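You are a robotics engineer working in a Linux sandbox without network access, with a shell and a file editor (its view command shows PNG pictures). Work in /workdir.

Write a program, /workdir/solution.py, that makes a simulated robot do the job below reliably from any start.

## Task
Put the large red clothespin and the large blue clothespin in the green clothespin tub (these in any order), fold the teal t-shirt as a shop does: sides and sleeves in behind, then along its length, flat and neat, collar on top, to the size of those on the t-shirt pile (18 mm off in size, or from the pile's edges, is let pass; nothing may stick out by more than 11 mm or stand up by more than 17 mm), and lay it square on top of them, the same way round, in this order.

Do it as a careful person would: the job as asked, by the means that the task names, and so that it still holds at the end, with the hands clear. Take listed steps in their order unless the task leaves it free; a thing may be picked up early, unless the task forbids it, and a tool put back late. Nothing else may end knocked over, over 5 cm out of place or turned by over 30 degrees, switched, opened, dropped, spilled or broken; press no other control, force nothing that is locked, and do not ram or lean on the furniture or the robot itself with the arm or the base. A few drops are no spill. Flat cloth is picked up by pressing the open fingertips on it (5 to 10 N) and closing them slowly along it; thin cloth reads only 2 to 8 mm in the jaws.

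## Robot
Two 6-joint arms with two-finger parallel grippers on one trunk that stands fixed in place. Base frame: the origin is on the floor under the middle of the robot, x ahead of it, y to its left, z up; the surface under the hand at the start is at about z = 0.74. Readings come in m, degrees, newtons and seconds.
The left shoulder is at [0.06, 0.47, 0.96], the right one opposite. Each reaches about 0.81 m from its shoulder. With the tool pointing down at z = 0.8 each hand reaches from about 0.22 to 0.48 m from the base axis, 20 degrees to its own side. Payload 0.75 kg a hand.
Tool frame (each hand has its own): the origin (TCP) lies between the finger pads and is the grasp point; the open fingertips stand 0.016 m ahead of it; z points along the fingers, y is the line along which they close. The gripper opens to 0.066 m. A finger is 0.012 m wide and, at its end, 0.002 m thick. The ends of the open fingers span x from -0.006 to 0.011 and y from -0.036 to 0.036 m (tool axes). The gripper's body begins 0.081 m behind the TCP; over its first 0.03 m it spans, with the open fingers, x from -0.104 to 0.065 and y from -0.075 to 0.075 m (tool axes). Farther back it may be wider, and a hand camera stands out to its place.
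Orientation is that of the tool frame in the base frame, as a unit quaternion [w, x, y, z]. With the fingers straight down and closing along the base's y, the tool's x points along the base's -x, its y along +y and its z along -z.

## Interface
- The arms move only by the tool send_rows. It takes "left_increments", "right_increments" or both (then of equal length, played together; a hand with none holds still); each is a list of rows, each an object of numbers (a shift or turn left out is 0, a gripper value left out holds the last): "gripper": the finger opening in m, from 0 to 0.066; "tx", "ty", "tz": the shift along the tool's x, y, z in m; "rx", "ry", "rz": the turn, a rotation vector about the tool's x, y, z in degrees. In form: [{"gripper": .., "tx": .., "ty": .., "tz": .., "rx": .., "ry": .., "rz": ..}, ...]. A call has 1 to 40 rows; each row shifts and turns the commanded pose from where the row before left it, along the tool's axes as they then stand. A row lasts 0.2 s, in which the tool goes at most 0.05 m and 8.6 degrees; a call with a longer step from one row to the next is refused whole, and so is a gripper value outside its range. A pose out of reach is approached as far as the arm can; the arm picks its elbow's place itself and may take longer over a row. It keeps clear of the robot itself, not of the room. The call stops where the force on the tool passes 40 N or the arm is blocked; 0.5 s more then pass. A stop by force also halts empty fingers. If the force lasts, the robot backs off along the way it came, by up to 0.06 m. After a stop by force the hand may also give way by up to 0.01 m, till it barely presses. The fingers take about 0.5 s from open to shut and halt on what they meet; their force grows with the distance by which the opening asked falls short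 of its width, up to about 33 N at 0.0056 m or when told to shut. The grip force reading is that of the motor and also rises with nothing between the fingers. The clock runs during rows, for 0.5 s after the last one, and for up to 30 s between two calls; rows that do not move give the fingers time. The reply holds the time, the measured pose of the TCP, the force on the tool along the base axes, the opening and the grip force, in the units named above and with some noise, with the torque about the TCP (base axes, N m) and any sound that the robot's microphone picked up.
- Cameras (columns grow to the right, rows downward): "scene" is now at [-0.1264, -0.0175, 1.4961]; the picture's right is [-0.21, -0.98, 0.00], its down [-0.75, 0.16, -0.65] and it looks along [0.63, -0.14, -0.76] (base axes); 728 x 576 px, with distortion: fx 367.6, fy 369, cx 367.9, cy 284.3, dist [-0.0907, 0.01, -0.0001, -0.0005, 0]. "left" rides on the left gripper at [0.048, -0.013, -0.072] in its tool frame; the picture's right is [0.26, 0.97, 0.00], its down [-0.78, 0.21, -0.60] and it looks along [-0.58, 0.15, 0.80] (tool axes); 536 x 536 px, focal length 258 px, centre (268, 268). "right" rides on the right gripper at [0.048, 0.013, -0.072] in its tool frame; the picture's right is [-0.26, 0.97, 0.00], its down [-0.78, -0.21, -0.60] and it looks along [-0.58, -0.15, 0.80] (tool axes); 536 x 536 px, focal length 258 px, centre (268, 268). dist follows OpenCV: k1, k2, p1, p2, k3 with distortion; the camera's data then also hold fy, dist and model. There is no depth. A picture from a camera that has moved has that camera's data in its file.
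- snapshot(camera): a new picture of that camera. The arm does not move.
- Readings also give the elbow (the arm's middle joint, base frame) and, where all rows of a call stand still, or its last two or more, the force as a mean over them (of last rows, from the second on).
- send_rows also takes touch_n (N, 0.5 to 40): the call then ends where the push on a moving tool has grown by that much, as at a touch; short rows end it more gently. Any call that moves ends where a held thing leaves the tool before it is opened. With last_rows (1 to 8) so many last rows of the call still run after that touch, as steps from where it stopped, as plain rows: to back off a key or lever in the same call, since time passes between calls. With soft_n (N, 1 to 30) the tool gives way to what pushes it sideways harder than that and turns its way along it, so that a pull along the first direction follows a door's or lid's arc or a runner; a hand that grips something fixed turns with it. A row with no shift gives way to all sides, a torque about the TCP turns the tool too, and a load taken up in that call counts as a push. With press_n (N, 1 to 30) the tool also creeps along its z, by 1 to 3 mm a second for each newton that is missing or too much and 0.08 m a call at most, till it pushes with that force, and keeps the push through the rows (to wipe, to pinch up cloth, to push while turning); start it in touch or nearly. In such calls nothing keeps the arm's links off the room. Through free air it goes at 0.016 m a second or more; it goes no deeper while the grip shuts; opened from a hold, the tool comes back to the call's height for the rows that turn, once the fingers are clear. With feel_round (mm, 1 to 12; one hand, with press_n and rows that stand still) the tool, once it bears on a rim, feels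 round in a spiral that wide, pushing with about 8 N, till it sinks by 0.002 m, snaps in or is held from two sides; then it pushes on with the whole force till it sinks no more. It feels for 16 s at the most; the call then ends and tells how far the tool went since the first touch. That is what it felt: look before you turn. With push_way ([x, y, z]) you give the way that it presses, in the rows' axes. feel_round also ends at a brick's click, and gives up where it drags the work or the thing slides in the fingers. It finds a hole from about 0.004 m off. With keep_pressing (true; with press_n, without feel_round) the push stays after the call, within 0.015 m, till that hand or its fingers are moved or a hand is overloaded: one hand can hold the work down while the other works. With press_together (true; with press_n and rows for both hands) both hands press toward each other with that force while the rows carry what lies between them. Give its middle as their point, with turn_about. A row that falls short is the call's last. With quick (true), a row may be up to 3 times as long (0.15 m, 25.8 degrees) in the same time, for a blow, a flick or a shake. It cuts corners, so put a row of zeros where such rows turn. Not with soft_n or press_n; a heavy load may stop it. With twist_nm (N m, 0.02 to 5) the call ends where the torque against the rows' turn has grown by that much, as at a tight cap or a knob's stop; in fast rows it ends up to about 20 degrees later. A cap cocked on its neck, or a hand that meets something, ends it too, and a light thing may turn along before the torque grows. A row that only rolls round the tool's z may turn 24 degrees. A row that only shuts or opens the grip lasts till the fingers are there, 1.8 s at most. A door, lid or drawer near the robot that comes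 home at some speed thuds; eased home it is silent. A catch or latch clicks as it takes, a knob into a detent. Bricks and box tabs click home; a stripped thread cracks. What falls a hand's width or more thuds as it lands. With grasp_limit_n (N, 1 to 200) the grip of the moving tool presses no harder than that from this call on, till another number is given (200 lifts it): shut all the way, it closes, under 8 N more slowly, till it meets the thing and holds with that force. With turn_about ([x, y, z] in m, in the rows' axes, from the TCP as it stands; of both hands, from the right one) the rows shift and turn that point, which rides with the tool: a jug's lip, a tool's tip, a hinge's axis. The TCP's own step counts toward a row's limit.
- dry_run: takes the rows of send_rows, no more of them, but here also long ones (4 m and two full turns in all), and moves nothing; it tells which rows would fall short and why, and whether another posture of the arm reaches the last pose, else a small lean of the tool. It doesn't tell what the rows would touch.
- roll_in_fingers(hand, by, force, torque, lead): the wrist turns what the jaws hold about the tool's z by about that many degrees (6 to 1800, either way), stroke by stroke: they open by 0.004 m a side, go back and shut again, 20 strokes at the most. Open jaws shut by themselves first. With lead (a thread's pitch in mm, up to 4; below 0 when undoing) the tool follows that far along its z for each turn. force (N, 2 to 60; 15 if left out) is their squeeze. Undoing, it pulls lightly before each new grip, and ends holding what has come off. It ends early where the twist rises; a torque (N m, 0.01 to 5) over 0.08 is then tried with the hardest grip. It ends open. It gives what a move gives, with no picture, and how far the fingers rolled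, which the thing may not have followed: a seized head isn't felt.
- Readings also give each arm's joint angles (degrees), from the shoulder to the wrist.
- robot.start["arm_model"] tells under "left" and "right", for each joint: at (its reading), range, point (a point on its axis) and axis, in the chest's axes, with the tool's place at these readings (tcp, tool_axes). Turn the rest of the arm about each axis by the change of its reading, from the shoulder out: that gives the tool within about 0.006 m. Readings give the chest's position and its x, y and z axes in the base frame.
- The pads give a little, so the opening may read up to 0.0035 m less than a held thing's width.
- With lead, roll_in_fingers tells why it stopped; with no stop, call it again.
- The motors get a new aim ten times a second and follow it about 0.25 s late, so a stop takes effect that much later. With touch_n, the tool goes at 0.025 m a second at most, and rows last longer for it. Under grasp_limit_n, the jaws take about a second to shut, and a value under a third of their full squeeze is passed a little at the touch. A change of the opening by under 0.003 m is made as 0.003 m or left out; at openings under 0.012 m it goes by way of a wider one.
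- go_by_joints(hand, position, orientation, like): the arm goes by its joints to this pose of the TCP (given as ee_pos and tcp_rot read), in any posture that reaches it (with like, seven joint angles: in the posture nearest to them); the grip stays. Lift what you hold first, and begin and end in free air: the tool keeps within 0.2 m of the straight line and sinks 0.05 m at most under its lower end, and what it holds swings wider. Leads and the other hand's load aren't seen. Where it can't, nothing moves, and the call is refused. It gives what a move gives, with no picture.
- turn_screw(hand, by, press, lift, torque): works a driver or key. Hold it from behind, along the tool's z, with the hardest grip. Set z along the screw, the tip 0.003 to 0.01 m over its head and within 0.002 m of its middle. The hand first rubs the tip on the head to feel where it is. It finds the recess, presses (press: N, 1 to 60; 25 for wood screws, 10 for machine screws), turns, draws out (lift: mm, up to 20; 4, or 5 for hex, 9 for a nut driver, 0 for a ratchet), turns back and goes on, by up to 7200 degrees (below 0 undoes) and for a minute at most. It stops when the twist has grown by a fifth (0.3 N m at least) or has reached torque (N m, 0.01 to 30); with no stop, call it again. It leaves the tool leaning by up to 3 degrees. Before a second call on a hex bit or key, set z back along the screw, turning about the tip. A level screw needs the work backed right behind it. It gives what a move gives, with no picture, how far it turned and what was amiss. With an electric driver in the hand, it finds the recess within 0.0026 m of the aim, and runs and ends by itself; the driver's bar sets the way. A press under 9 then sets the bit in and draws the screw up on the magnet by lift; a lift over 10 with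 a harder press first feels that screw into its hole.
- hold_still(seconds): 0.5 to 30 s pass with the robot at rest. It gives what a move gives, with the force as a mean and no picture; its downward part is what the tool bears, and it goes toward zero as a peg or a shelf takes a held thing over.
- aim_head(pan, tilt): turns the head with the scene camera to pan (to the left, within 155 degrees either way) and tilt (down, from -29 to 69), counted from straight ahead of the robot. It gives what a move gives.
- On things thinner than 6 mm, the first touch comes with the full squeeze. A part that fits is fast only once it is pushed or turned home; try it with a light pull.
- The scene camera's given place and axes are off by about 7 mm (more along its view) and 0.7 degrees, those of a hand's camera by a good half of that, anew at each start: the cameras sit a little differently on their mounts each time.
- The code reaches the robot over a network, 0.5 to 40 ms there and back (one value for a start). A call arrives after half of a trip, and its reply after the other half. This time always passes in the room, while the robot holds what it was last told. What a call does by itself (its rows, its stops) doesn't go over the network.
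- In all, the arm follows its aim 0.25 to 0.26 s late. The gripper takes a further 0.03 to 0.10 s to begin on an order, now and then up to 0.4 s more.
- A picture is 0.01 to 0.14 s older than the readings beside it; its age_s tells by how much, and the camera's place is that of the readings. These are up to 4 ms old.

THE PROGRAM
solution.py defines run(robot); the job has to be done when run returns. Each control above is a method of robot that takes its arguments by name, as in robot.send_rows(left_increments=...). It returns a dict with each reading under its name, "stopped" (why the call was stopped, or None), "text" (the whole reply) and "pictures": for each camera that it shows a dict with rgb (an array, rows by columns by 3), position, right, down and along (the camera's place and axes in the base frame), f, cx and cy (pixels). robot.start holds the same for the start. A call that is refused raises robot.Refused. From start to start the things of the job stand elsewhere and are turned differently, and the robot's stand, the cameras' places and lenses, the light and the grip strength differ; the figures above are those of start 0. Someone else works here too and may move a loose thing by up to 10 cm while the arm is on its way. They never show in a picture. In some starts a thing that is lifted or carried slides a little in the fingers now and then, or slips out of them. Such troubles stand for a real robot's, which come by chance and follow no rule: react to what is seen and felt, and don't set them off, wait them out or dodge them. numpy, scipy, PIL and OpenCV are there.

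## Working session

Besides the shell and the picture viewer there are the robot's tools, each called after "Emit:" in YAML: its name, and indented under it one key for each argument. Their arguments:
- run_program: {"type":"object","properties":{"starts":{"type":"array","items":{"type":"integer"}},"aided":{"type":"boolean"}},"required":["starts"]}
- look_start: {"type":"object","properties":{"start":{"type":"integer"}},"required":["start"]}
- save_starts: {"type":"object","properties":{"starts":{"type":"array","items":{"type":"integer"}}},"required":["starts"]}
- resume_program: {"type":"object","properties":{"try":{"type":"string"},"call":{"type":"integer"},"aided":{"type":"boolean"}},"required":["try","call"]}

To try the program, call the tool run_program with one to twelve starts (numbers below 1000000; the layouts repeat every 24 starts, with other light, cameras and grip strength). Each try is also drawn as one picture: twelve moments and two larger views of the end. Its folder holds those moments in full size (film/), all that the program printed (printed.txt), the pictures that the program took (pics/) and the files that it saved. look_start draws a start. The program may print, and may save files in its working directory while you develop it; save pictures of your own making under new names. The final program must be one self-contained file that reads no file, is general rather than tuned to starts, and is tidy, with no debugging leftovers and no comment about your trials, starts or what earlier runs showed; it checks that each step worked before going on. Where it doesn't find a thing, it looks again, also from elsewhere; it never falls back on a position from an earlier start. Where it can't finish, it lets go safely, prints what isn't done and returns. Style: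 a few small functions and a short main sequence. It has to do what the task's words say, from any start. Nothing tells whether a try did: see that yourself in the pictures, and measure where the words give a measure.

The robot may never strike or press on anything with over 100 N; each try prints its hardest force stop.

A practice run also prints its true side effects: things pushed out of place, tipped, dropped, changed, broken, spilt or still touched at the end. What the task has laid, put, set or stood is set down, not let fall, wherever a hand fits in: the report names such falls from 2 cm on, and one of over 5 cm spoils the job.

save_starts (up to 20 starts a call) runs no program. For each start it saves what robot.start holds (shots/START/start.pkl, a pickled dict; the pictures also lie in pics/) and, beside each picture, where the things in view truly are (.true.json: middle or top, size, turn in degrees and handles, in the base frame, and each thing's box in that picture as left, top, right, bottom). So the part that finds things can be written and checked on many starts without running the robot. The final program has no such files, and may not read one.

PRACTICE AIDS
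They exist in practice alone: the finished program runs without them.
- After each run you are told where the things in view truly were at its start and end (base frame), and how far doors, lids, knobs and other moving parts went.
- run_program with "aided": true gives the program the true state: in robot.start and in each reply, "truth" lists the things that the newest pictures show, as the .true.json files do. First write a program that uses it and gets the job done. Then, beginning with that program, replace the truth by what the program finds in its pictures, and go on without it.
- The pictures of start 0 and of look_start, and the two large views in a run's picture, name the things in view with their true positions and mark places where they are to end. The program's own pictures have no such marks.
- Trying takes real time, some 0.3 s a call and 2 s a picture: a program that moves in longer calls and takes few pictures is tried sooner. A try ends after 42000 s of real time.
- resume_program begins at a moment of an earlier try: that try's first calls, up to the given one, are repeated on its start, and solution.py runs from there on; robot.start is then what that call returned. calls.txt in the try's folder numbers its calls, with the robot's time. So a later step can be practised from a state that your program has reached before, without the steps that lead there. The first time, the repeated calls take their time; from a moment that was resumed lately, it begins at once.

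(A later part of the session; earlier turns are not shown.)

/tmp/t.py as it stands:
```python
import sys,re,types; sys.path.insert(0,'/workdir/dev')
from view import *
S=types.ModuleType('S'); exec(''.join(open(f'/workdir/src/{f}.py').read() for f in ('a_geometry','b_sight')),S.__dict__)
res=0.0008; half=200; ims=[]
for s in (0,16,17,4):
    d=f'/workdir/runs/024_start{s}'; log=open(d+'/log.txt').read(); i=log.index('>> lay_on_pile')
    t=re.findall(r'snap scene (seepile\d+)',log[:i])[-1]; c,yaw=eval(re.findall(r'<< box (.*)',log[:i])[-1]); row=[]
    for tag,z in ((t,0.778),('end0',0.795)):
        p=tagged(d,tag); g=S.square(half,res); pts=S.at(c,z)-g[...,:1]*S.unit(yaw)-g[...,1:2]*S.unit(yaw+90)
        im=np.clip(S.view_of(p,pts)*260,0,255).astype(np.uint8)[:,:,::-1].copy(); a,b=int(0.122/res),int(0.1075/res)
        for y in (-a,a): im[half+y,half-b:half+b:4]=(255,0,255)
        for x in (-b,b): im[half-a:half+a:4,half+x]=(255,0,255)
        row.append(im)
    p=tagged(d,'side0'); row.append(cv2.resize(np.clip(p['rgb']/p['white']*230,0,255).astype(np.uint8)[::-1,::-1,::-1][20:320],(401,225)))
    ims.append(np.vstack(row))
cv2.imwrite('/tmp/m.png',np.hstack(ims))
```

```bash
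cd /workdir; cat dev/hooks.py; echo ------; cat dev/x.py; echo ------; cat dev/b.sh; echo ------; cat /tmp/q10.py; ls runs/028_start0 | head -100; du -sh runs
```

```text
# ================================================================ development hooks
import sys, time
LAYOUT = {(0.553, 0.215): 0, (0.531, 0.215): 1, (0.615, 0.159): 2, (0.46, 0.087): 3, (0.554, 0.218): 4, (0.544, 0.256): 5, (0.586, 0.096): 6, (0.534, 0.153): 7, (0.541, 0.194): 8, (0.449, 0.037): 9, (0.465, 0.265): 10, (0.522, 0.044): 11, (0.604, 0.17): 12, (0.545, 0.276): 13, (0.592, 0.271): 14, (0.564, 0.336): 15, (0.532, 0.129): 16, (0.576, 0.312): 17, (0.461, 0.0): 18, (0.631, 0.127): 19, (0.571, 0.119): 20, (0.639, 0.137): 21, (0.577, 0.123): 22, (0.463, 0.253): 23}
DEV = type('Dev', (), dict(n=0, t0=time.time(), truth=None, tags={}, arms=None, layout=None, pile={}))

def log(*a):
    with open('log.txt', 'a') as f: f.write(' '.join(str(np.round(x, 3)) if isinstance(x, (np.ndarray, float)) else str(x) for x in a) + '\n')

class Spy:
    def __init__(s, robot): s.robot, s.start, s.Refused = robot, robot.start, robot.Refused
    def __getattr__(s, name):
        def call(**kw):
            r = getattr(s.robot, name)(**kw); DEV.n += 1
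            for t in r.get('truth', []):
                if 'teal' in t['name']: DEV.truth = t
                if 'folded' in t['name']: DEV.pile[t['name'].split()[1]] = t
            if name == 'send_rows':
                A = DEV.arms; A.reading = r
                for h in HANDS:
                    if h + '_increments' in kw:
                        p = A.pose(h)
                        log(f"#{DEV.n} t={r['t']} r={time.time()-DEV.t0:.0f} {h[0]} {np.round(p[:3],3)} {np.round(p[3:]).astype(int)} err={np.round((p-A.aim[h])[:3]*1000).astype(int)} F={r[h+'_wrist_force']} w={A.width(h)}")
                x = ' | '.join(l for l in r['text'].split('\n') if not l.startswith(('left_', 'right_', 'chest', 'head', 'stops so far', 'left joints', 'right joints', 't:')))
                if x: log('   !!', x[:220])
            return r
        return call

_look, _init = Arms.look, Arms.__init__
def _new_init(s, robot):
    DEV.arms = s; _init(s, robot)
def _new_look(s, camera='scene', tag=None):
    pic = _look(s, camera)
    if tag is None:
        f = sys._getframe(1)
        while f.f_code.co_name in ('hover', 'pinch', 'wrapped', '<genexpr>'): f = f.f_back
        name = f.f_code.co_name.replace('_', '') + ('' if camera == 'scene' else camera[0].upper())
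        DEV.tags[name] = DEV.tags.get(name, -1) + 1; tag = f'{name}{DEV.tags[name]}'
    t = DEV.truth
    log(f"#{DEV.n} snap {camera} {tag}", *([f"own={t['own_corners']} neck={t['neck']} open={t['lies_open']} top={t['top_z']}", t.get('corners') if tag.startswith('end') else ''] if t and camera == 'scene' else []), pic['error'] if camera == 'scene' else '')
    if camera == 'scene' and DEV.pile and not tag.startswith(('find', 'overtub', 'layout', 'spread', 'take', 'foldsides')):
        log('   PILE', tag, {k: [b for a, b in v.items() if a not in ('name', 'box', 'size')] for k, v in DEV.pile.items()})
    np.savez_compressed(f'tag_{tag}.npz', **{k: np.array(v) for k, v in pic.items() if k in ('white', 'rgb', 'position', 'right', 'down', 'along', 'f', 'fy', 'cx', 'cy', 'dist')})
    return pic
Arms.look, Arms.__init__ = _new_look, _new_init

def brief(x):
    if isinstance(x, np.ndarray): return np.round(x, 3).tolist() if x.size < 7 else '[..]'
    if isinstance(x, (float, np.floating)): return round(float(x), 3)
    if isinstance(x, dict): return 'pic' if 'rgb' in x else {k: brief(v) for k, v in x.items()}
    if isinstance(x, (tuple, list)): return [brief(v) for v in x]
    if isinstance(x, Arms): return 'A'
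    if isinstance(x, Site): return 'S'
    if hasattr(x, '__name__'): return x.__name__
    return brief(vars(x)) if hasattr(x, '__dict__') else x

def trace(name, enter=True):
    f = globals()[name]
    def wrapped(*a, **k):
        if enter: log('>>', name, brief(a[1:]))
        try: r = f(*a, **k)
        except Miss as m:
            log('MISS', name, m); raise
        if r is not None or not enter: log('<<', name, brief(r))
        return r
    wrapped.__name__ = name; globals()[name] = wrapped

def start_tracing():
    for n in 'stow_pin carry_tub spread turn_over lay_by_hem lay_by_side fold_sides take_middle lay_on_pile push_pile put_down pinch pull_off put_pile_back'.split(): trace(n)
    for n in 'locate in_tub offset hem_angle fold_lines front_rib box strip_of table_edges tips_aside'.split(): trace(n, False)

_run = run
def run(robot):
    T = {t['name']: t for t in robot.start.get('truth', [])}
    if 'peg tub' in T: DEV.layout = LAYOUT.get(tuple(T['peg tub']['top'][:2]))
    if 'experiment' in globals(): experiment()
    start_tracing()
    _run(Spy(robot))
------

def experiment():
    global attempt, leave_fold, edges, check_edges, lift_middle, fold_onto_pile, lay_out
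    _edges, _leave, _attempt, _lift, _fold = edges, leave_fold, attempt, lift_middle, fold_onto_pile
    DEV.round = -1
    def edges(*a):
        e = _edges(*a); log('   edges', sys._getframe(1).f_code.co_name, (e * 1000).astype(int).tolist()); return e
    def packet(arms, pile, tag):
        tag += 'b' * DEV.round
        o = cloth(arms.look('scene', tag), PILE_TOP + 0.014)
        e = _edges(o, pile[0], pile[1], (-0.1, -0.05, 0, 0.05, 0.085)); f = _edges(o, pile[0], pile[1] - 90, (-0.08, -0.055, 0, 0.055, 0.08))
        log('PACKET', tag, 'R', (e[:, 0] * 1000).astype(int), 'L', (e[:, 1] * 1000).astype(int), 'near', (f[:, 0] * 1000).astype(int), 'far', (f[:, 1] * 1000).astype(int))
    def hands(arms, tag):
        log('HANDS', tag, {h: [np.round(arms.aim[h], 4).tolist(), np.round(arms.pose(h), 4).tolist(), arms.width(h)] for h in HANDS})
        arms.look('left', tag + 'L'); arms.look('right', tag + 'R')
    def lift_middle(arms, hang, angle, middle, pile):
        _lift(arms, hang, angle, middle, pile)
        if DEV.round:
            hang.wider = 0.021; return
        for k, (wider, roll, skew) in enumerate(((0.013, 22, 0), (0.021, 22, 0), (0.021, 22, 0.018), (0.021, 22, -0.018), (0.021, 10, 0), (0.021, 34, 0), (0.029, 22, 0), (0.025, 22, 0))):
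            hang.wider, hang.roll, hang.skew = wider, roll, skew
            if k: carry(arms, hang.over(pile, 0.1, 0.13, 20, 0.8, 0.04), hang.over(pile, 0.18, 0.21, 31, step=0.04))
            if k == 7: break
            drape(arms, hang, pile); packet(arms, pile, f'd{k}'); hands(arms, f'd{k}')
    def leave_fold(arms):
        f = sys._getframe(1).f_locals; pile = f['pile']; log('HANG', brief(f['hang']))
        packet(arms, pile, 'pulled'); hands(arms, 'pulled' + 'b' * DEV.round); _leave(arms); packet(arms, pile, 'end0')
    def check_edges(arms, *pile):
        packet(arms, pile, 'end1'); c, yaw = pile
        legs = []
        for u, v, turn in ((0.075, -0.06, 0), (0.06, 0, 0), (0.075, 0.06, 0)):
            pose = reach('right', at(c + unit(yaw) * u + unit(yaw + 90) * v, 0.8), yaw + turn)
            above, down = ({'right': landed(pose, 0.066, PILE_TOP + height)} for height in (0.054, 0.002))
            legs += [leg(above, 0.066), leg(down, step=0.02), leg(['right']), leg(above)]
        arms.play(leg(raised(legs[0][0], 0.05)), *legs); park(arms, ['right'])
        packet(arms, pile, 'end2')
        with suppress(Miss):
            P = {h: pose_at(at(c + unit(yaw + 90) * s * 0.3, 0.778), yaw - 90 * s, 28, yaw - 90 * s) for h, s in SIDE.items()}
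            arms.play(leg({h: moved(h, p, UP * 0.1) for h, p in P.items()}, 0.066), leg({h: moved(h, p) for h, p in P.items()}))
            arms.look('left', 'sideL' + 'b' * DEV.round); arms.look('right', 'sideR' + 'b' * DEV.round)
            park(arms)
        need(DEV.round, 'forced redo')
    def fold_onto_pile(arms, site):
        DEV.round += 1; log('ROUND', DEV.round); return _fold(arms, site)
    def lay_out(arms, site):
        moves = []
        while len(moves) < (9 if DEV.round else 6):
            scene = arms.look(); outline = cloth(scene); move = next_move(scene, outline, moves)
            if move is None: return scene
            step, *args = (spread,) if moves[-4:] == [move[0]] * 4 else move
            moves.append(step)
            try: attempt(arms, 1, step, site, scene, outline, *args)
            except Miss: moves.append(step)
        arms.look()
        raise Miss('the t-shirt does not come to lie flat')
    def attempt(arms, tries, step, *args):
        return _attempt(arms, 2 if step.__name__ == 'fold_onto_pile' else tries, step, *args)
------
#!/bin/sh
cd /workdir && python3 dev/mk.py src/a_geometry.py src/b_sight.py src/c_arms.py src/d_shirt.py dev/hooks.py "$@" && python3 -c "import solution"
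------
import sys,re,glob,os; sys.path.insert(0,'/workdir/dev')
from view import *
import types
S=types.ModuleType('S'); exec(''.join(open(f'/workdir/src/{f}.py').read() for f in ('a_geometry','b_sight','c_arms','d_shirt')),S.__dict__)
run='028'; U=lambda a:S.unit(a); ims=[]; rows=[]
for s in sorted([int(d.split('start')[-1]) for d in glob.glob(f'/workdir/runs/{run}_start*')]):
    d=f'/workdir/runs/{run}_start{s}'; L=open(d+'/log.txt').read()
    for tag,end in (('d0',None),('d1',None),('d2',None),('d3',None),('pulled','end2'),('pulledb','end2b')):
        h=re.search(rf'HANDS {tag} (.*)',L)
        if not h: continue
        H=eval(h[1]); c,yaw=eval(re.findall(r'<< box (.*)',L[:h.start()])[-1]); c=np.array(c); u,v=U(yaw),U(yaw+90)
        out=[]; e={}
        for hand,sd in S.SIDE.items():
            p=tagged(d,tag+hand[0].upper()); tp=S.tips(np.array(H[hand][1]))
            g=S.square(70,0.001); pts=S.at(c,0.771)+u*(-0.11)+v*sd*0.07-g[...,:1]*u-g[...,1:2]*v
            sg=S.signs(p,pts,'orange')
            if tag in('d1','pulled') : 
                im=np.clip(S.view_of(p,pts)*250,0,255).astype(np.uint8)[:,:,::-1].copy(); im[sg>0]=im[sg>0]//2+np.array([0,0,120],np.uint8)
                cv2.putText(im,f'{s} {tag} {hand[0]}',(2,11),0,0.4,(255,0,0),1,cv2.LINE_AA); ims.append(im)
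            P=(pts-c)[sg>0]; band=abs(P@v*sd-0.06)<0.02
            edge=np.percentile(P[band]@u,0.5) if band.sum()>30 else np.nan
            e[hand]=(tp-c)@u-edge
            out.append(f"{hand[0]} cam {np.round(np.r_[(p['position']-c)@u,(p['position']-c)@v,p['position'][2]-0.771]*1000).astype(int)} tip {(tp-c)@u*1000:5.0f} edge {edge*1000:5.0f}")
        m=re.search(rf'snap scene {end or tag} own=(\[\[.*?\]\]) neck=(\[.*?\]) open=\S+ top=(\S+) (\[\[.*?\]\])?',L)
        P=eval(re.search(rf'PILE {end or tag} (.*)',L)[1]); c2=np.array(P['orange'][0][:2]); a=P['orange'][1]+90
        F=lambda p:np.round((np.array(p)[...,:2]-c2)@np.c_[U(a)[:2],U(a+90)[:2]]*1000).astype(int)
        tr=''
        if end:
            k=F(eval(m[4])); k=k[np.argsort(np.arctan2(k[:,1],k[:,0]))]; tr=f'true near L {k[3,0]} R {k[0,0]} skew {k[3,0]-k[0,0]}'; rows.append([e['left']*1000,e['right']*1000,k[3,0],k[0,0],F(eval(m[2]))[1]])
        print(s,tag,*out,f"| in {e['left']*1000:4.0f}{e['right']*1000:4.0f} skew {(e['left']-e['right'])*1000:4.0f} neck {F(eval(m[2]))[1]}",tr)
cols=12
while len(ims)%cols: ims.append(np.zeros_like(ims[0]))
cv2.imwrite('/tmp/m.png',np.vstack([np.hstack(ims[k:k+cols]) for k in range(0,len(ims),cols)]))
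R=np.array(rows); R=R[~np.isnan(R).any(1)&(R[:,2]<-50)]
for x,y in ((R[:,0],R[:,2]),(R[:,1],R[:,3]),(R[:,0]-R[:,1],R[:,2]-R[:,3])):
    f=np.polyfit(x,y,1); print(f,np.std(y),np.std(y-np.polyval(f,x)))
calls.txt
film.png
log.txt
printed.txt
solution.py
tag_d0.npz
tag_d0L.npz
tag_d0R.npz
tag_d1.npz
tag_d1L.npz
tag_d1R.npz
tag_d2.npz
tag_d2L.npz
tag_d2R.npz
tag_d3.npz
tag_d3L.npz
tag_d3R.npz
tag_d4.npz
tag_d4L.npz
tag_d4R.npz
tag_d5.npz
tag_d5L.npz
tag_d5R.npz
tag_d6.npz
tag_d6L.npz
tag_d6R.npz
tag_end0.npz
tag_end0b.npz
tag_end1.npz
tag_end1b.npz
tag_end2.npz
tag_end2b.npz
tag_find0.npz
tag_find1.npz
tag_find2.npz
tag_find3.npz
tag_find4.npz
tag_find5.npz
tag_find6.npz
tag_find7.npz
tag_find8.npz
tag_foldontopile0.npz
tag_foldontopile1.npz
tag_foldsides0.npz
tag_foldsides1.npz
tag_init0.npz
tag_laybyhemL0.npz
tag_laybyhemL1.npz
tag_laybyhemR0.npz
tag_laybyhemR1.npz
tag_laybysideL0.npz
tag_laybysideL1.npz
tag_laybysideL2.npz
tag_laybysideR0.npz
tag_laybysideR1.npz
tag_laybysideR2.npz
tag_layonpile0.npz
tag_layonpile1.npz
tag_layonpile2.npz
tag_layout0.npz
tag_layout1.npz
tag_layout2.npz
tag_layout3.npz
tag_layout4.npz
tag_layout5.npz
tag_layout6.npz
tag_layout7.npz
tag_layout8.npz
tag_overtub0.npz
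tag_overtub1.npz
tag_overtub2.npz
tag_overtub3.npz
tag_pulled.npz
tag_pulledL.npz
tag_pulledR.npz
tag_pulledb.npz
tag_pulledbL.npz
tag_pulledbR.npz
tag_pulloff0.npz
tag_pulloffL0.npz
tag_seepile0.npz
tag_seepile1.npz
tag_seepile10.npz
tag_seepile11.npz
tag_seepile2.npz
tag_seepile3.npz
tag_seepile4.npz
tag_seepile5.npz
tag_seepile6.npz
tag_seepile7.npz
tag_seepile8.npz
tag_seepile9.npz
tag_sideL.npz
tag_sideLb.npz
tag_sideR.npz
tag_sideRb.npz
tag_spreadL0.npz
tag_spreadL1.npz
tag_stowpinL0.npz
tag_stowpinL1.npz
6.2G	runs
```

```bash
cd /workdir; cp -r src src_028; cp dev/x.py dev/x028.py; cat dev/view.py dev/pk.py dev/true.py dev/lay.py; cat /tmp/w.py; cat /tmp/q11.py
```

```text
"""view.py run starts tags [x0 x1 y0 y1 res z]: top views of tagged pictures, one row a start"""
import sys, glob, os; sys.path.insert(0,'/workdir/dev')
from cam import *
def tagged(d,t):
    f=f'{d}/tag_{t}.npz'
    if not os.path.exists(f): return None
    return {k:(v if v.ndim else float(v)) for k,v in np.load(f).items()}
def panel(d,t,box):
    x0,x1,y0,y1,res,z=box; raw=t.startswith('@'); p=tagged(d,t.lstrip('@'))
    H,W=len(np.arange(x1,x0,-res)),len(np.arange(y1,y0,-res))
    if p is None: return np.zeros((H,W,3),np.uint8)
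    if raw:
        im=p['rgb']
        if im.shape[1]>600: im=im[20:450,150:650]
        im=cv2.resize(im,(W,H),interpolation=cv2.INTER_AREA)
    else:
        im=ortho(p,z,x0,x1,y0,y1,res)
        for x in np.arange(-1,1.01,0.1):
            r=int(round((x1-x)/res)); c=int(round((y1-x)/res))
            if 0<=r<H: im[r,::6]=(255,0,255)
            if 0<=c<W: im[::6,c]=(255,0,255)
    im=im.copy(); cv2.putText(im,d.split('start')[-1]+' '+t,(3,13),0,0.45,(0,0,0),1,cv2.LINE_AA)
    return im[:,:,::-1]
if __name__=='__main__':
    run=sys.argv[1]; starts=sys.argv[2].split(','); tags=sys.argv[3].split(',')
    box=[0.2,0.8,-0.33,0.33,0.0025,0.745]; cols=int(os.environ.get('COLS',0))
    for k,v in enumerate(sys.argv[4:]): box[k]=float(v)
    if starts==['all']: starts=sorted([d.split('start')[-1] for d in glob.glob(f'/workdir/runs/{run}_start*')],key=int)
    ims=[panel(f'/workdir/runs/{run}_start{s}',t,box) for s in starts for t in tags]
    cols=cols or len(tags)
    while len(ims)%cols: ims.append(np.zeros_like(ims[0]))
    cv2.imwrite('/tmp/m.png',np.vstack([np.hstack(ims[k:k+cols]) for k in range(0,len(ims),cols)]))
"""pk.py run starts tags: packets in the pile's frame (last seen pile pose before the lay)"""
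import sys,re; sys.path.insert(0,'/workdir/dev')
from view import *
import types
S=types.ModuleType('S'); exec(''.join(open(f'/workdir/src/{f}.py').read() for f in ('a_geometry','b_sight')),S.__dict__)
run=sys.argv[1]; starts=sys.argv[2].split(','); tags=sys.argv[3].split(','); res=float(os.environ.get('RES',0.0014)); half=int(0.165/res)
if starts==['all']: starts=sorted([d.split('start')[-1] for d in glob.glob(f'/workdir/runs/{run}_start*')],key=int)
ims=[]
for s in starts:
    d=f'/workdir/runs/{run}_start{s}'; log=open(d+'/log.txt').read()
    if '>> lay_on_pile' not in log: continue
    for t in tags:
        p=tagged(d,t); im=np.zeros((2*half+1,2*half+1,3),np.uint8)
        if p is not None:
            i=log.index(f'snap scene {t} '); c,yaw=eval(re.findall(r'<< box (.*)',log[:i])[-1]); m=re.search(r'top=(\S+)',log[i:log.index('\n',i)])
            g=S.square(half,res); pts=S.at(c,0.795)-g[...,:1]*S.unit(yaw)-g[...,1:2]*S.unit(yaw+90)
            im=np.clip(S.view_of(p,pts)*250,0,255).astype(np.uint8)[:,:,::-1].copy()
            a,b=int(0.122/res),int(0.1075/res)
            for y in (-a,a): im[half+y,half-b:half+b:4]=(255,0,255)
            for x in (-b,b): im[half-a:half+a:4,half+x]=(255,0,255)
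            cv2.putText(im,f'{s} {t} {m and m[1]}',(2,13),0,0.45,(0,0,200),1,cv2.LINE_AA)
        ims.append(im)
cols=int(os.environ.get('COLS',0)) or len(tags)
while len(ims)%cols: ims.append(np.zeros_like(ims[0]))
cv2.imwrite('/tmp/m.png',np.vstack([np.hstack(ims[k:k+cols]) for k in range(0,len(ims),cols)]))
"""true.py run tag..: the packet's true corners in the orange shirt's true frame"""
import sys,re,glob,numpy as np
run=sys.argv[1]
U=lambda a:np.array([np.cos(np.radians(a)),np.sin(np.radians(a))])
for tag in sys.argv[2:]:
  rows=[]
  for s in sorted([int(d.split('start')[-1]) for d in glob.glob(f'/workdir/runs/{run}_start*')]):
    L=open(f'/workdir/runs/{run}_start{s}/log.txt').read()
    m=re.search(rf'snap scene {tag} own=(\[\[.*?\]\]) neck=(\[.*?\]) open=\S+ top=(\S+) (\[\[.*?\]\])',L)
    if not m: continue
    P=eval(re.search(rf'PILE {tag} (.*)',L)[1]); c=np.array(P['orange'][0][:2]); a=P['orange'][1]+90
    F=lambda p:np.round((np.array(p)[...,:2]-c)@np.c_[U(a),U(a+90)]*1000).astype(int)
    b=eval(re.findall(r'<< box (.*)',L[:m.start()])[-1])
    k=F(eval(m[4])); k=k[np.argsort(np.arctan2(k[:,1],k[:,0]))]
    print(tag,s,'corners',k.tolist(),'hem',F(eval(m[1]))[:2].tolist(),'neck',F(eval(m[2])),'top',m[3],'| seen',F(b[0]),round(b[1]-a,1),'yellow',F(P['yellow'][0]) if 'yellow' in P else '')
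import sys,re,glob
for run in sys.argv[1:]:
  for s in sorted([int(d.split('start')[-1]) for d in glob.glob(f'/workdir/runs/{run}_start*')]):
    L=open(f'/workdir/runs/{run}_start{s}/log.txt').read(); out=''
    for l in L.split('\n'):
        m=re.match(r'>> (spread|turn_over|lay_by_hem|lay_by_side|fold_sides|lay_on_pile|push_pile|stow_pin|carry_tub)',l)
        if m: out+=' '+dict(spread='Sp',turn_over='Tu',lay_by_hem='He',lay_by_side='Si',fold_sides='FOLD',lay_on_pile='LAY',push_pile='p',stow_pin='pin',carry_tub='tub')[m[1]]+('2' if m[1]=='spread' and 'True]' in l else '-' if m[1]=='lay_by_side' and l.endswith('-1]') else '')
        m=re.match(r'MISS (spread|turn_over|lay_by_hem|lay_by_side|fold_sides|lay_on_pile|push_pile|stow_pin|carry_tub|strip_of) (.*)',l)
        if m: out+='('+('nocloth' if 'no cloth' in l else 'slip' if 'slipped' in l else 'STOP' if 'stopped' in l else m[2][:22])+')'
    t=re.findall(r't=(\S+) r=(\d+)',L)
    print(run,s,out,t[-1] if t else '')
import sys,re,glob,os; sys.path.insert(0,'/workdir/dev')
from view import *
ims=[]
for s in range(24):
    d=[x for x in (f'/workdir/runs/027_start{s}',f'/workdir/runs/028_start{s}') if os.path.exists(x)][0]
    ims.append(panel(d,'seepile0',[0.1,1.1,-1.2,-0.2,0.0033,0.74]))
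cv2.imwrite('/tmp/m.png',np.vstack([np.hstack(ims[k:k+6]) for k in range(0,24,6)]))
import sys,re,glob,os; sys.path.insert(0,'/workdir/dev')
from view import *
import types
S=types.ModuleType('S'); exec(''.join(open(f'/workdir/src/{f}.py').read() for f in ('a_geometry','b_sight','c_arms','d_shirt')),S.__dict__)
run=sys.argv[1]
for s in sorted([int(d.split('start')[-1]) for d in glob.glob(f'/workdir/runs/{run}_start*')]):
    d=f'/workdir/runs/{run}_start{s}'; L=open(d+'/log.txt').read()
    for m in re.finditer(r'snap scene (layout\d+) own=(\[\[.*?\]\]) neck=(\[.*?\]) open=(\S+)',L):
        own=np.array(eval(m[2])); neck=np.array(eval(m[3])); hem=own[:2].mean(0); ax=S.heading(neck-hem)
        face=np.cross((own[1]-own[0])[:2],(neck-hem)[:2])
        p=tagged(d,m[1]); o=S.cloth(p); a,mis=S.hem_angle(o); mv=S.next_move(p,o,[1])
        rib=''
        if abs(a+90)<30:
            try:
                og,an,nk=S.fold_lines(o,a); rib=f'rib {S.front_rib(p,nk,an):.3f} v {(nk-og)@S.unit(an+90):.3f}' if nk is not None else 'no neck'
            except S.Miss: pass
        print(s,m[1],f'open {m[4]} axis {ax:5.0f} face {face:6.3f} | hem {a} mis {mis*1000:.1f} size {S.area(o):.3f}',mv and (mv[0].__name__,*mv[1:]),rib)
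    print()
```

```bash
cd /workdir; cat dev/fake.py dev/t.py; python3 dev/true.py 028 end1 end1b; python3 dev/true.py 027 end1; COLS=6 RES=0.00105 python3 dev/pk.py 028 all end1
```

```text
"""Run solution.py against a kinematic stand-in that replays given pictures."""
import sys, pickle, json, os, numpy as np
sys.path.insert(0,'/workdir/dev'); from cam import load
from scipy.spatial.transform import Rotation as Rot
class Fake:
    class Refused(Exception): pass
    def __init__(s,n,pics):
        s.start=pickle.load(open(f'/workdir/shots/{n}/start.pkl','rb')); s.truth=json.load(open(f'/workdir/shots/{n}/pics/000_scene.true.json'))['things']
        s.start['truth']=s.truth; s.r=dict(s.start); s.pics=pics; s.rows=0; s.tag=None
    def aim_head(s,**k): return s.r
    def send_rows(s,**k):
        s.r=dict(s.r); s.r['stopped']=None; s.r['text']=''
        for h in ('left','right'):
            rows=k.get(h+'_increments',[]); assert len(rows)<=40
            p=np.array(s.r[h+'_ee_pos'],float); R=Rot.from_quat(np.roll(s.r[h+'_tcp_rot'],-1))
            for row in rows:
                t=[row.get(a,0) for a in ('tx','ty','tz')]; w=[row.get(a,0) for a in ('rx','ry','rz')]
                assert np.linalg.norm(t)<=0.05 and np.linalg.norm(w)<=8.6,(t,w)
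                p=p+R.apply(t); R=R*Rot.from_rotvec(w,degrees=True)
                if 'gripper' in row: assert 0<=row['gripper']<=0.066; s.r[h+'_grip_width']=max(row['gripper'],0.004)
                sh=np.array([0.06,0.47 if h=='left' else -0.47,0.96]); d=np.linalg.norm(p-R.apply([0,0,0.2])-sh)
                if d>0.596: print('FAR',h,np.round(p,3),round(d,3))
                w=p-R.apply([0,0,0.2])-sh; yw=np.degrees(np.arctan2(w[1],w[0])); el=np.degrees(np.arcsin(w[2]/d)-np.arccos(min((d*d-0.0035)/(0.6*d),1)))
                F=Rot.from_euler('ZY',[yw,-(90+el)],degrees=True)*Rot.from_matrix(np.diag([-1.,1,-1])); q=(F.inv()*R).as_euler('ZYZ',degrees=True)
                if abs(q[0])>135 or q[1]<12 or q[1]>122 or abs(q[2])>171: print('WRIST',h,np.round(p,3),np.round(q),'t',s.r['t'])
                body=p+R.apply([[x,y,-0.081] for x in (-0.104,0.065) for y in (-0.075,0.075)])
                if body[:,2].min()<0.742: print('LOW',h,np.round(p,3),round(body[:,2].min(),3))
                if ((body[:,0]<0.17)&(body[:,2]<0.835)).any(): print('PLATE',h,np.round(p,3))
            s.r[h+'_ee_pos']=list(p); s.r[h+'_tcp_rot']=list(np.roll(R.as_quat(),1))
        s.rows+=max(len(v) for a,v in k.items() if a.endswith('increments')); s.r['t']=round(s.r['t']+0.5+0.2*max(len(v) for a,v in k.items() if a.endswith('increments')),1)
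        return s.r
    def snapshot(s,camera):
        tag=sys._getframe(2).f_locals.get('tag')
        p,tr=s.pics(camera,tag)
        return {'pictures':{camera:p},'truth':tr or s.truth}
"""Dry run of the shirt stages with made-up pictures: python3 dev/t.py [layout ...]"""
import sys,glob,os; sys.path[:0]=['/workdir','/workdir/dev']
from fake import *
from view import tagged
import solution as S, cv2
os.makedirs('/tmp/dry',exist_ok=True); os.chdir('/tmp/dry'); open('log.txt','w').close()
S.offset=lambda *a: np.zeros(3)
real=lambda t,s=0: tagged(f'/workdir/runs/020_start{s}',t)
base=real('flat')
def synth(poly,pile=None,Y=0):
    p=dict(base); im=np.zeros_like(p['rgb']); im[:]=p['white'].astype(np.uint8)
    if pile is not None:
        q=np.array([pile+S.unit(Y)[:2]*a*0.114+S.unit(Y+90)[:2]*b*0.104 for a,b in ((1,1),(1,-1),(-1,-1),(-1,1))])
        cv2.fillPoly(im,[(S.project(p,np.c_[q,np.full(4,0.78)])*16).astype(np.int32)],(225,115,50),shift=4)
    uv=S.project(p,np.c_[poly,np.full(len(poly),0.745)]); cv2.fillPoly(im,[(uv*16).astype(np.int32)],(70,150,150),shift=4)
    p['rgb']=im; return p
half=[(0,0.172),(0.26,0.172),(0.255,0.2),(0.36,0.25),(0.415,0.165),(0.447,0.1075),(0.48,0.055),(0.466,0.02)]
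sh=np.array(half+[(u,-v) for u,v in half[::-1]])
def place(uv,o,a): return np.array(o)+uv[:,:1]*S.unit(a)[:2]+uv[:,1:]*S.unit(a+90)[:2]
X=float(os.environ.get('X',0.405))
def script():
    strip=lambda: place(np.c_[sh[:,0]-0.238,sh[:,1].clip(-0.095,0.095)],[X,0.14],S.STRIP_ANGLE)
    pk=np.c_[np.maximum(sh[:,0],0.238)-0.36,np.clip(sh[:,1],-0.1075,0.1075)]
    return dict(layout=[real('heap'),real('lay1'),real('flat'),real('R')]*2, pulloff=[synth(place(pk,[0.415,-0.2],14))], taketrailing=[synth(np.array([[0.38,0.38],[0.33,0.1],[0.36,-0.02],[0.42,0.0],[0.5,-0.02],[0.5,0.1]]))]*2+[synth(np.array([[0.38,-0.38],[0.33,-0.1],[0.36,0.02],[0.42,0.0],[0.5,0.02],[0.5,-0.1]]))], spread=[synth(np.array([[0.38,0.38],[0.33,0.1],[0.36,-0.02],[0.42,0.0],[0.5,-0.02],[0.5,0.1]]))],
      foldontopile=[synth(strip())]*2, seepile=[synth(strip(),[0.48,-0.52],0)]*2+[synth(strip(),[0.45,-0.35],18),synth(strip(),[max(0.415,X-0.045),-0.205],14)]+[synth(strip(),[max(0.415,X-0.045),-0.205],14),synth(strip(),[0.45,-0.35],18)]+[synth(strip(),[0.48,-0.52],0)]*2+[synth(strip(),[0.45,-0.35],18),synth(strip(),[max(0.415,X-0.045),-0.205],14)]+[synth(place(pk,[0.48,-0.52],0))]*3, foldsides=[synth(strip())]*49, leavefold=[synth(place(pk,[0.415,-0.2],14))]*9, layonpile=[synth(place(pk,[max(0.415,X-0.045)+0.015,-0.2],14))]*9, packet=[synth(place(pk,[0.415,-0.2],14))]*49, checkedges=[synth(place(pk,[0.415,-0.2],14))]*9, init=[real('start')])
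class F(Fake):
    def snapshot(s,camera):
        f=sys._getframe(1)
        while f.f_code.co_name in ('call','look','_new_look','wrapped','<genexpr>'): f=f.f_back
        q=s.pics.get(f.f_code.co_name.replace('_',''),[]) if camera=='scene' else []
        return {'pictures':{camera:q.pop(0) if q else base}}
    def send_rows(s,**k):
        k0=k; n=max(len(v) for v in k.values())
        for i in range(n):
            r=Fake.send_rows(s,**{a:v[i:i+1] for a,v in k.items()}); r['t']=round(r['t']-0.5*(i<n-1),1)
            P=[]
            for h in S.HANDS:
                R=Rot.from_quat(np.roll(r[h+'_tcp_rot'],-1)); P.append(r[h+'_ee_pos']+R.apply(BODY))
            d=S.cKDTree(P[0]).query(P[1])[0].min()
            if d<0.02: print('CLOSE',round(d,3),r['t'],np.round(r['left_ee_pos'],3))
        for h in S.HANDS:
            if r[h+'_grip_width']==0.004: r[h+'_grip_width']=0.007
        return r
BODY=np.array([[x,y,z] for x in np.linspace(-0.104,0.065,18) for y in np.linspace(-0.075,0.075,7) for z in (-0.081,-0.111) if abs(y)<0.03 or abs(x)<0.035])
S.stow_pin=S.carry_tub=lambda *a: None
S.find=lambda *a: (None,(np.zeros(3),0))
for N in [int(a) for a in sys.argv[1:]] or [0]:
    R=F(N,{}); 
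    if hasattr(S,'experiment'):
        S.DEV.layout=N; S.experiment(); del S.experiment
    R.pics=script(); R.start['pictures']['scene']=base; S.run(R); print(N,R.r['t'])
end1 0 corners [[-114, -101], [90, -126], [77, 126], [-111, 96]] hem [[121, 19], [113, -77]] neck [103   0] top 0.811 | seen [-2 -7] 0.1 yellow [ 8 -6]
end1 1 corners [[-111, -111], [97, -128], [110, 111], [-125, 79]] hem [[119, 77], [123, -47]] neck [106  -3] top 0.814 | seen [-5 -3] 1.1 yellow [10  3]
end1 3 corners [[-116, -102], [84, -138], [127, 117], [-101, 97]] hem [[136, 68], [132, -41]] neck [108 -29] top 0.811 | seen [4 1] 0.1 yellow [ 9 -7]
end1 4 corners [[-129, -87], [90, -126], [128, 97], [-116, 103]] hem [[132, 81], [105, -101]] neck [91 29] top 0.81 | seen [-5  0] -0.0 yellow [10 -1]
end1 5 corners [[-106, -89], [129, -94], [132, 109], [-98, 97]] hem [[133, 61], [134, -36]] neck [119 -17] top 0.812 | seen [7 3] -0.7 yellow [ 8 -5]
end1 6 corners [[2, -77], [223, -151], [259, 68], [69, 103]] hem [[236, -4], [223, -151]] neck [215 -77] top 0.811 | seen [109 -16] -14.6 yellow [26 -1]
end1 10 corners [[-125, -106], [122, -100], [125, 99], [-101, 90]] hem [[133, 69], [124, -81]] neck [100 -28] top 0.815 | seen [-6 -1] 0.1 yellow [10  0]
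end1 17 corners [[-110, -89], [127, -103], [128, 107], [-93, 108]] hem [[132, 43], [130, -55]] neck [112 -12] top 0.812 | seen [ 5 -7] 3.0 yellow [11  1]
end1 23 corners [[-110, -90], [114, -104], [119, 101], [-112, 101]] hem [[123, 62], [120, -74]] neck [103  19] top 0.812 | seen [3 2] 0.2 yellow [ 7 -4]
end1b 0 corners [[-120, -92], [100, -122], [127, 93], [-108, 97]] hem [[132, 41], [105, -103]] neck [90 -6] top 0.818 | seen [-3 -4] 0.3 yellow [11 -5]
end1b 1 corners [[-118, -96], [120, -71], [84, 97], [-122, 92]] hem [[86, -2], [118, -22]] neck [95 -3] top 0.813 | seen [-8 -5] -0.3 yellow [10  3]
end1b 4 corners [[-137, -80], [91, -88], [118, 57], [-125, 102]] hem [[100, -12], [90, -58]] neck [87 13] top 0.82 | seen [-9  0] 0.7 yellow [10 -1]
end1b 5 corners [[-117, -89], [76, -102], [116, 119], [-102, 104]] hem [[125, 95], [115, -48]] neck [101 -14] top 0.817 | seen [ 3 -1] -2.4 yellow [ 9 -3]
end1b 10 corners [[-127, -92], [83, -118], [81, 98], [-101, 96]] hem [[114, -1], [94, -36]] neck [96  0] top 0.817 | seen [-3 -4] 0.4 yellow [11 -3]
end1b 17 corners [[-118, -87], [118, -73], [125, 71], [-104, 99]] hem [[122, 20], [108, -25]] neck [103  -9] top 0.813 | seen [ 2 -4] 2.0 yellow [12  0]
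end1b 23 corners [[-126, -102], [98, -110], [122, 83], [-114, 90]] hem [[123, 42], [99, -21]] neck [109  -4] top 0.82 | seen [ 0 -1] -0.5 yellow [ 9 -4]
end1 2 corners [[-117, -108], [131, -69], [127, 62], [-109, 84]] hem [[122, 7], [132, -41]] neck [ 95 -25] top 0.817 | seen [3 3] 0.1 yellow [12  1]
end1 8 corners [[-107, -106], [128, -78], [85, 104], [-119, 82]] hem [[113, 14], [131, -48]] neck [109 -16] top 0.814 | seen [2 1] 0.9 yellow [11  2]
end1 9 corners [[-109, -94], [134, -80], [111, 103], [-113, 94]] hem [[117, 51], [136, -50]] neck [104 -16] top 0.811 | seen [4 0] 1.2 yellow [11 -1]
end1 11 corners [[-90, -121], [140, -83], [93, 107], [-140, 68]] hem [[104, 65], [143, -63]] neck [84 10] top 0.815 | seen [3 3] 0.6 yellow [11 -2]
end1 12 corners [[-121, -94], [102, -103], [124, 97], [-95, 90]] hem [[129, 57], [122, -74]] neck [ 99 -54] top 0.813 | seen [ 9 -2] 0.6 yellow [10 -4]
end1 13 corners [[-113, -90], [117, -97], [84, 117], [-125, 97]] hem [[103, 30], [123, -65]] neck [103  24] top 0.81 | seen [-9 -2] 0.4 yellow [12  4]
end1 14 corners [[-123, -86], [125, -84], [123, 91], [-107, 101]] hem [[118, 27], [127, -67]] neck [ 97 -24] top 0.811 | seen [-4  1] 0.0 yellow [10 -2]
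end1 18 corners [[-107, -98], [131, -105], [117, 114], [-110, 97]] hem [[120, 65], [135, -95]] neck [99 -6] top 0.816 | seen [2 2] -0.1 yellow [13 -1]
end1 19 corners [[-138, -76], [68, -128], [123, 79], [-100, 109]] hem [[123, 42], [87, -68]] neck [105 -20] top 0.811 | seen [-2 -5] -0.3 yellow [10  0]
end1 20 corners [[-118, -111], [131, -66], [108, 88], [-122, 94]] hem [[108, 39], [130, -57]] neck [ 87 -24] top 0.824 | seen [-2 -7] 0.2 yellow [12  0]
end1 21 corners [[-126, -78], [108, -82], [82, 124], [-121, 94]] hem [[96, 41], [108, -62]] neck [ 97 -18] top 0.813 | seen [-4 -4] -0.1 yellow [9 2]
end1 22 corners [[-123, -83], [99, -111], [99, 114], [-122, 100]] hem [[102, 76], [111, -74]] neck [97  9] top 0.823 | seen [-3  4] -0.1 yellow [ 9 -2]
```

View /tmp/m.png

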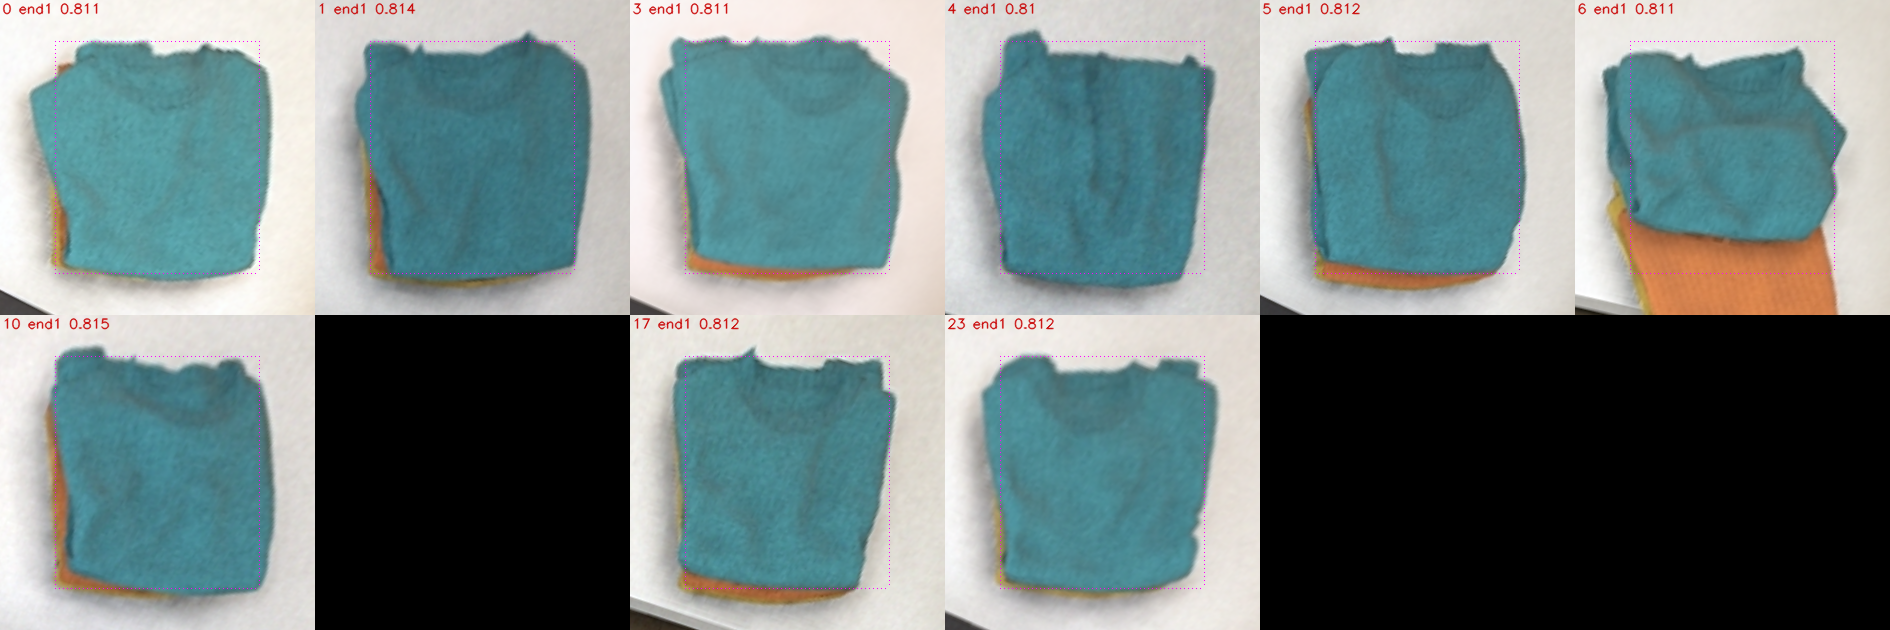

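```bash
cd /workdir; python3 /tmp/w.py; grep -v -e '!!' -e PILE runs/028_start7/log.txt | grep -A8 '>> push_pile' | cut -c1-260 | head -30; grep -A3 '>> push_pile' runs/028_start7/log.txt | cut -c1-400 | head; echo; grep -v -e '!!' -e PILE runs/028_start6/log.txt | grep -A6 '>> push_pile' | cut -c1-220 | head -70
```

```text
>> push_pile [[[0.567, -0.585, 0.0], 17.103], [[0.487, -0.401, 0.0], 29.993], 15, 0.003]
#93 t=167.1 r=1592 r [ 0.613 -0.722  0.818] [107  24  24] err=[  45 -199  -61] F=[13.7, -9.4, -2.7] w=0.0154
MISS push_pile stopped in row 19 (right hand): the arm was blocked; the commanded pose is now the measured one
>> put_down []
#94 t=168.2 r=1593 r [ 0.615 -0.724  0.778] [107  24  23] err=[ 2 -1 13] F=[-4.4, 3.4, 2.7] w=0.0154
#95 t=169.1 r=1594 l [0.329 0.498 0.996] [-1  0 -1] err=[-1 -3 -7] F=[-1.1, -0.6, -2.0] w=0.0348
#95 t=169.1 r=1594 r [ 0.615 -0.724  0.778] [107  24  23] err=[ 2 -1 10] F=[-4.2, 3.8, 1.5] w=0.0346
#96 t=172.8 r=1596 l [0.33  0.498 1.   ] [-1  1 -1] err=[ 1 -2  0] F=[1.2, 0.6, 4.3] w=0.0348
#96 t=172.8 r=1596 r [ 0.331 -0.502  1.004] [ 0  1 -1] err=[ 1 -2  4] F=[6.3, -2.1, 1.1] w=0.0346
>> push_pile [[[0.567, -0.585, 0.0], 17.103], [[0.487, -0.401, 0.0], 29.993], 15, 0.003]
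#93 t=167.1 r=1592 r [ 0.613 -0.722  0.818] [107  24  24] err=[  45 -199  -61] F=[13.7, -9.4, -2.7] w=0.0154
   !! the right forearm leant on something, up to 11 N | stopped in row 19 (right hand): the arm was blocked; the commanded pose is now the measured one
MISS push_pile stopped in row 19 (right hand): the arm was blocked; the commanded pose is now the measured one

>> push_pile [[[0.533, -0.587, 0.0], 22.62], [[0.463, -0.385, 0.0], 15.926], 15, 0.003]
#111 t=215.8 r=2485 r [ 0.486 -0.531  0.783] [106  -7  12] err=[-12  -4 -95] F=[-0.3, 0.3, -4.6] w=0.066
#112 t=216.7 r=2486 r [ 0.49  -0.532  0.86 ] [106  -8  12] err=[ -9  -4 -19] F=[0.4, -0.6, -4.3] w=0.066
#113 t=220.0 r=2489 r [ 0.602 -0.596  1.111] [ 1 21 -7] err=[ 2  3 -9] F=[-13.9, 2.9, -6.8] w=0.066
#114 snap scene seepile2 own=[[0.478, 0.394, 0.742], [0.382, 0.37, 0.742], [0.586, 0.051, 0.741], [0.468, -0.005, 0.751]] neck=[0.577, -0.065, 0.742] open=0.52 top=0.762  [0.007 0.007 0.   ]
<< box [[0.463, -0.408, 0.0], 18.083]
>> push_pile [[[0.463, -0.408, 0.0], 18.083], [[0.433, -0.296, 0.0], 11.698], 15, 0.003]
#115 t=227.7 r=2498 r [ 0.445 -0.447  0.861] [102  -6  12] err=[-10  -6 -18] F=[0.2, -0.8, -5.0] w=0.066
#116 t=231.2 r=2501 r [ 0.604 -0.589  1.11 ] [ 2 21 -7] err=[  4  11 -10] F=[-13.2, 2.3, -7.7] w=0.066
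#117 snap scene seepile3 own=[[0.478, 0.394, 0.742], [0.382, 0.37, 0.742], [0.586, 0.051, 0.741], [0.468, -0.005, 0.751]] neck=[0.577, -0.065, 0.742] open=0.52 top=0.762  [0.007 0.007 0.   ]
<< box [[0.442, -0.325, 0.0], 12.171]
>> push_pile [[[0.442, -0.325, 0.0], 12.171], [[0.408, -0.198, 0.0], 17], 15, 0.003]
#118 t=239.8 r=2511 r [ 0.444 -0.349  0.82 ] [107  -8  11] err=[-12 -12 -58] F=[0.3, -0.7, -4.6] w=0.066
#119 t=240.5 r=2512 r [ 0.448 -0.347  0.859] [107  -8  12] err=[ -8 -10 -20] F=[-0.1, -0.1, -5.0] w=0.066
#120 t=243.8 r=2514 r [ 0.604 -0.59   1.111] [ 2 21 -7] err=[ 4 10 -9] F=[-14.6, 2.5, -8.1] w=0.066
#121 snap scene seepile4 own=[[0.478, 0.394, 0.742], [0.382, 0.37, 0.742], [0.586, 0.051, 0.741], [0.468, -0.005, 0.751]] neck=[0.577, -0.065, 0.742] open=0.52 top=0.762  [0.007 0.007 0.   ]
<< box [[0.418, -0.235, 0.0], 12.171]
>> push_pile [[[0.418, -0.235, 0.0], 12.171], [[0.408, -0.198, 0.0], 17], 15, 0.003]
#122 t=251.4 r=2522 r [ 0.459 -0.342  0.856] [107  -8  12] err=[-10  -9 -23] F=[0.6, -0.8, -3.7] w=0.066
#123 t=255.0 r=2524 r [ 0.603 -0.591  1.111] [ 2 21 -7] err=[ 3  9 -9] F=[-14.4, 2.6, -7.7] w=0.066
#124 snap scene seepile5 own=[[0.478, 0.394, 0.742], [0.382, 0.37, 0.742], [0.586, 0.051, 0.741], [0.468, -0.005, 0.751]] neck=[0.577, -0.065, 0.742] open=0.52 top=0.762  [0.007 0.007 0.   ]
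<< box [[0.418, -0.234, 0.0], 12.407]
>> push_pile [[[0.418, -0.234, 0.0], 12.407], [[0.408, -0.198, 0.0], 17], 15, 0.003]
#125 t=262.4 r=2531 r [ 0.458 -0.342  0.856] [107  -8  11] err=[-10  -9 -22] F=[-0.4, -0.8, -4.0] w=0.066
#126 t=265.8 r=2534 r [ 0.602 -0.591  1.112] [ 2 21 -7] err=[ 2  9 -8] F=[-14.4, 2.7, -7.8] w=0.066
#127 snap scene seepile6 own=[[0.478, 0.394, 0.742], [0.382, 0.37, 0.742], [0.586, 0.051, 0.741], [0.468, -0.005, 0.751]] neck=[0.577, -0.065, 0.742] open=0.52 top=0.762  [0.007 0.007 0.   ]
<< box [[0.418, -0.234, 0.0], 12.407]
>> lay_on_pile [['[..]', -74.697, [0.5, 0.141, 0.0]], [[0.418, -0.234, 0.0], 12.407]]
>> take_middle [-74.697, [0.5, 0.141, 0.0]]
--
>> push_pile [[[0.316, -0.27, 0.0], 27.553], [[0.404, -0.42, 0.0], 33.0], 15, 0.003]
#207 t=436.8 r=6064 r [ 0.236 -0.148  0.806] [-62   6 -16] err=[-85 152 -73] F=[0.3, -1.5, 4.8] w=0.0654
#208 t=437.7 r=6065 r [ 0.236 -0.149  0.804] [-62   6 -16] err=[-84 151 -75] F=[-0.1, -0.9, 4.6] w=0.0654
#209 t=438.6 r=6066 r [ 0.239 -0.15   0.8  ] [-62   6 -15] err=[-81 150 -78] F=[2.4, 3.3, 5.3] w=0.0654
#210 t=443.4 r=6073 r [ 0.318 -0.305  0.871] [-57   7 -14] err=[-3 -5 -7] F=[0.6, -0.9, -5.2] w=0.0657
#211 t=446.1 r=6075 r [ 0.599 -0.597  1.111] [ 0 22 -5] err=[-1  3 -9] F=[-11.5, 2.9, -6.8] w=0.0657
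#212 snap scene seepile8 own=[[0.441, 0.237, 0.742], [0.404, 0.178, 0.741], [0.486, 0.101, 0.748], [0.459, 0.274, 0.741]] neck=[0.495, 0.22, 0.747] open=0.19 top=0.827  [0.007 0.007 0.   ]
--
>> push_pile [[[0.406, -0.412, 0.0], 30.579], [[0.456, -0.494, 0.0], 33.0], 15, 0.003]
#213 t=452.9 r=6083 r [ 0.368 -0.376  0.868] [-57   7 -13] err=[ -6  -3 -10] F=[-0.3, -1.7, -4.9] w=0.0657
#214 t=455.2 r=6085 r [ 0.598 -0.605  1.112] [ 0 22 -5] err=[-2 -5 -8] F=[-12.4, 2.5, -6.5] w=0.0657
#215 snap scene seepile9 own=[[0.441, 0.237, 0.742], [0.404, 0.178, 0.741], [0.486, 0.101, 0.748], [0.459, 0.274, 0.741]] neck=[0.495, 0.22, 0.747] open=0.19 top=0.827  [0.007 0.007 0.   ]
<< box [[0.45, -0.49, 0.0], 30.174]
>> push_pile [[[0.45, -0.49, 0.0], 30.174], [[0.533, -0.587, 0.0], 22.62], 15, 0.003]
#216 t=463.2 r=6095 r [ 0.452 -0.459  0.865] [-67   4 -14] err=[ -7   0 -13] F=[0.2, -0.2, -4.6] w=0.0657
#217 t=465.6 r=6097 r [ 0.6   -0.597  1.111] [ 0 22 -6] err=[ 0  3 -9] F=[-13.0, 3.2, -8.6] w=0.0657
#218 snap scene seepile10 own=[[0.441, 0.237, 0.742], [0.404, 0.178, 0.741], [0.486, 0.101, 0.748], [0.459, 0.274, 0.741]] neck=[0.495, 0.22, 0.747] open=0.19 top=0.827  [0.007 0.007 0.   ]
<< box [[0.514, -0.58, 0.0], 18.435]
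#219 t=468.2 r=6100 r [ 0.329 -0.502  0.998] [ 0 -1  0] err=[-1 -2 -2] F=[5.6, -1.3, 0.6] w=0.0657
#220 snap scene layout5 own=[[0.441, 0.237, 0.742], [0.404, 0.178, 0.741], [0.486, 0.101, 0.748], [0.459, 0.274, 0.741]] neck=[0.495, 0.22, 0.747] open=0.19 top=0.827  [0.007 0.007 0.   ]
```

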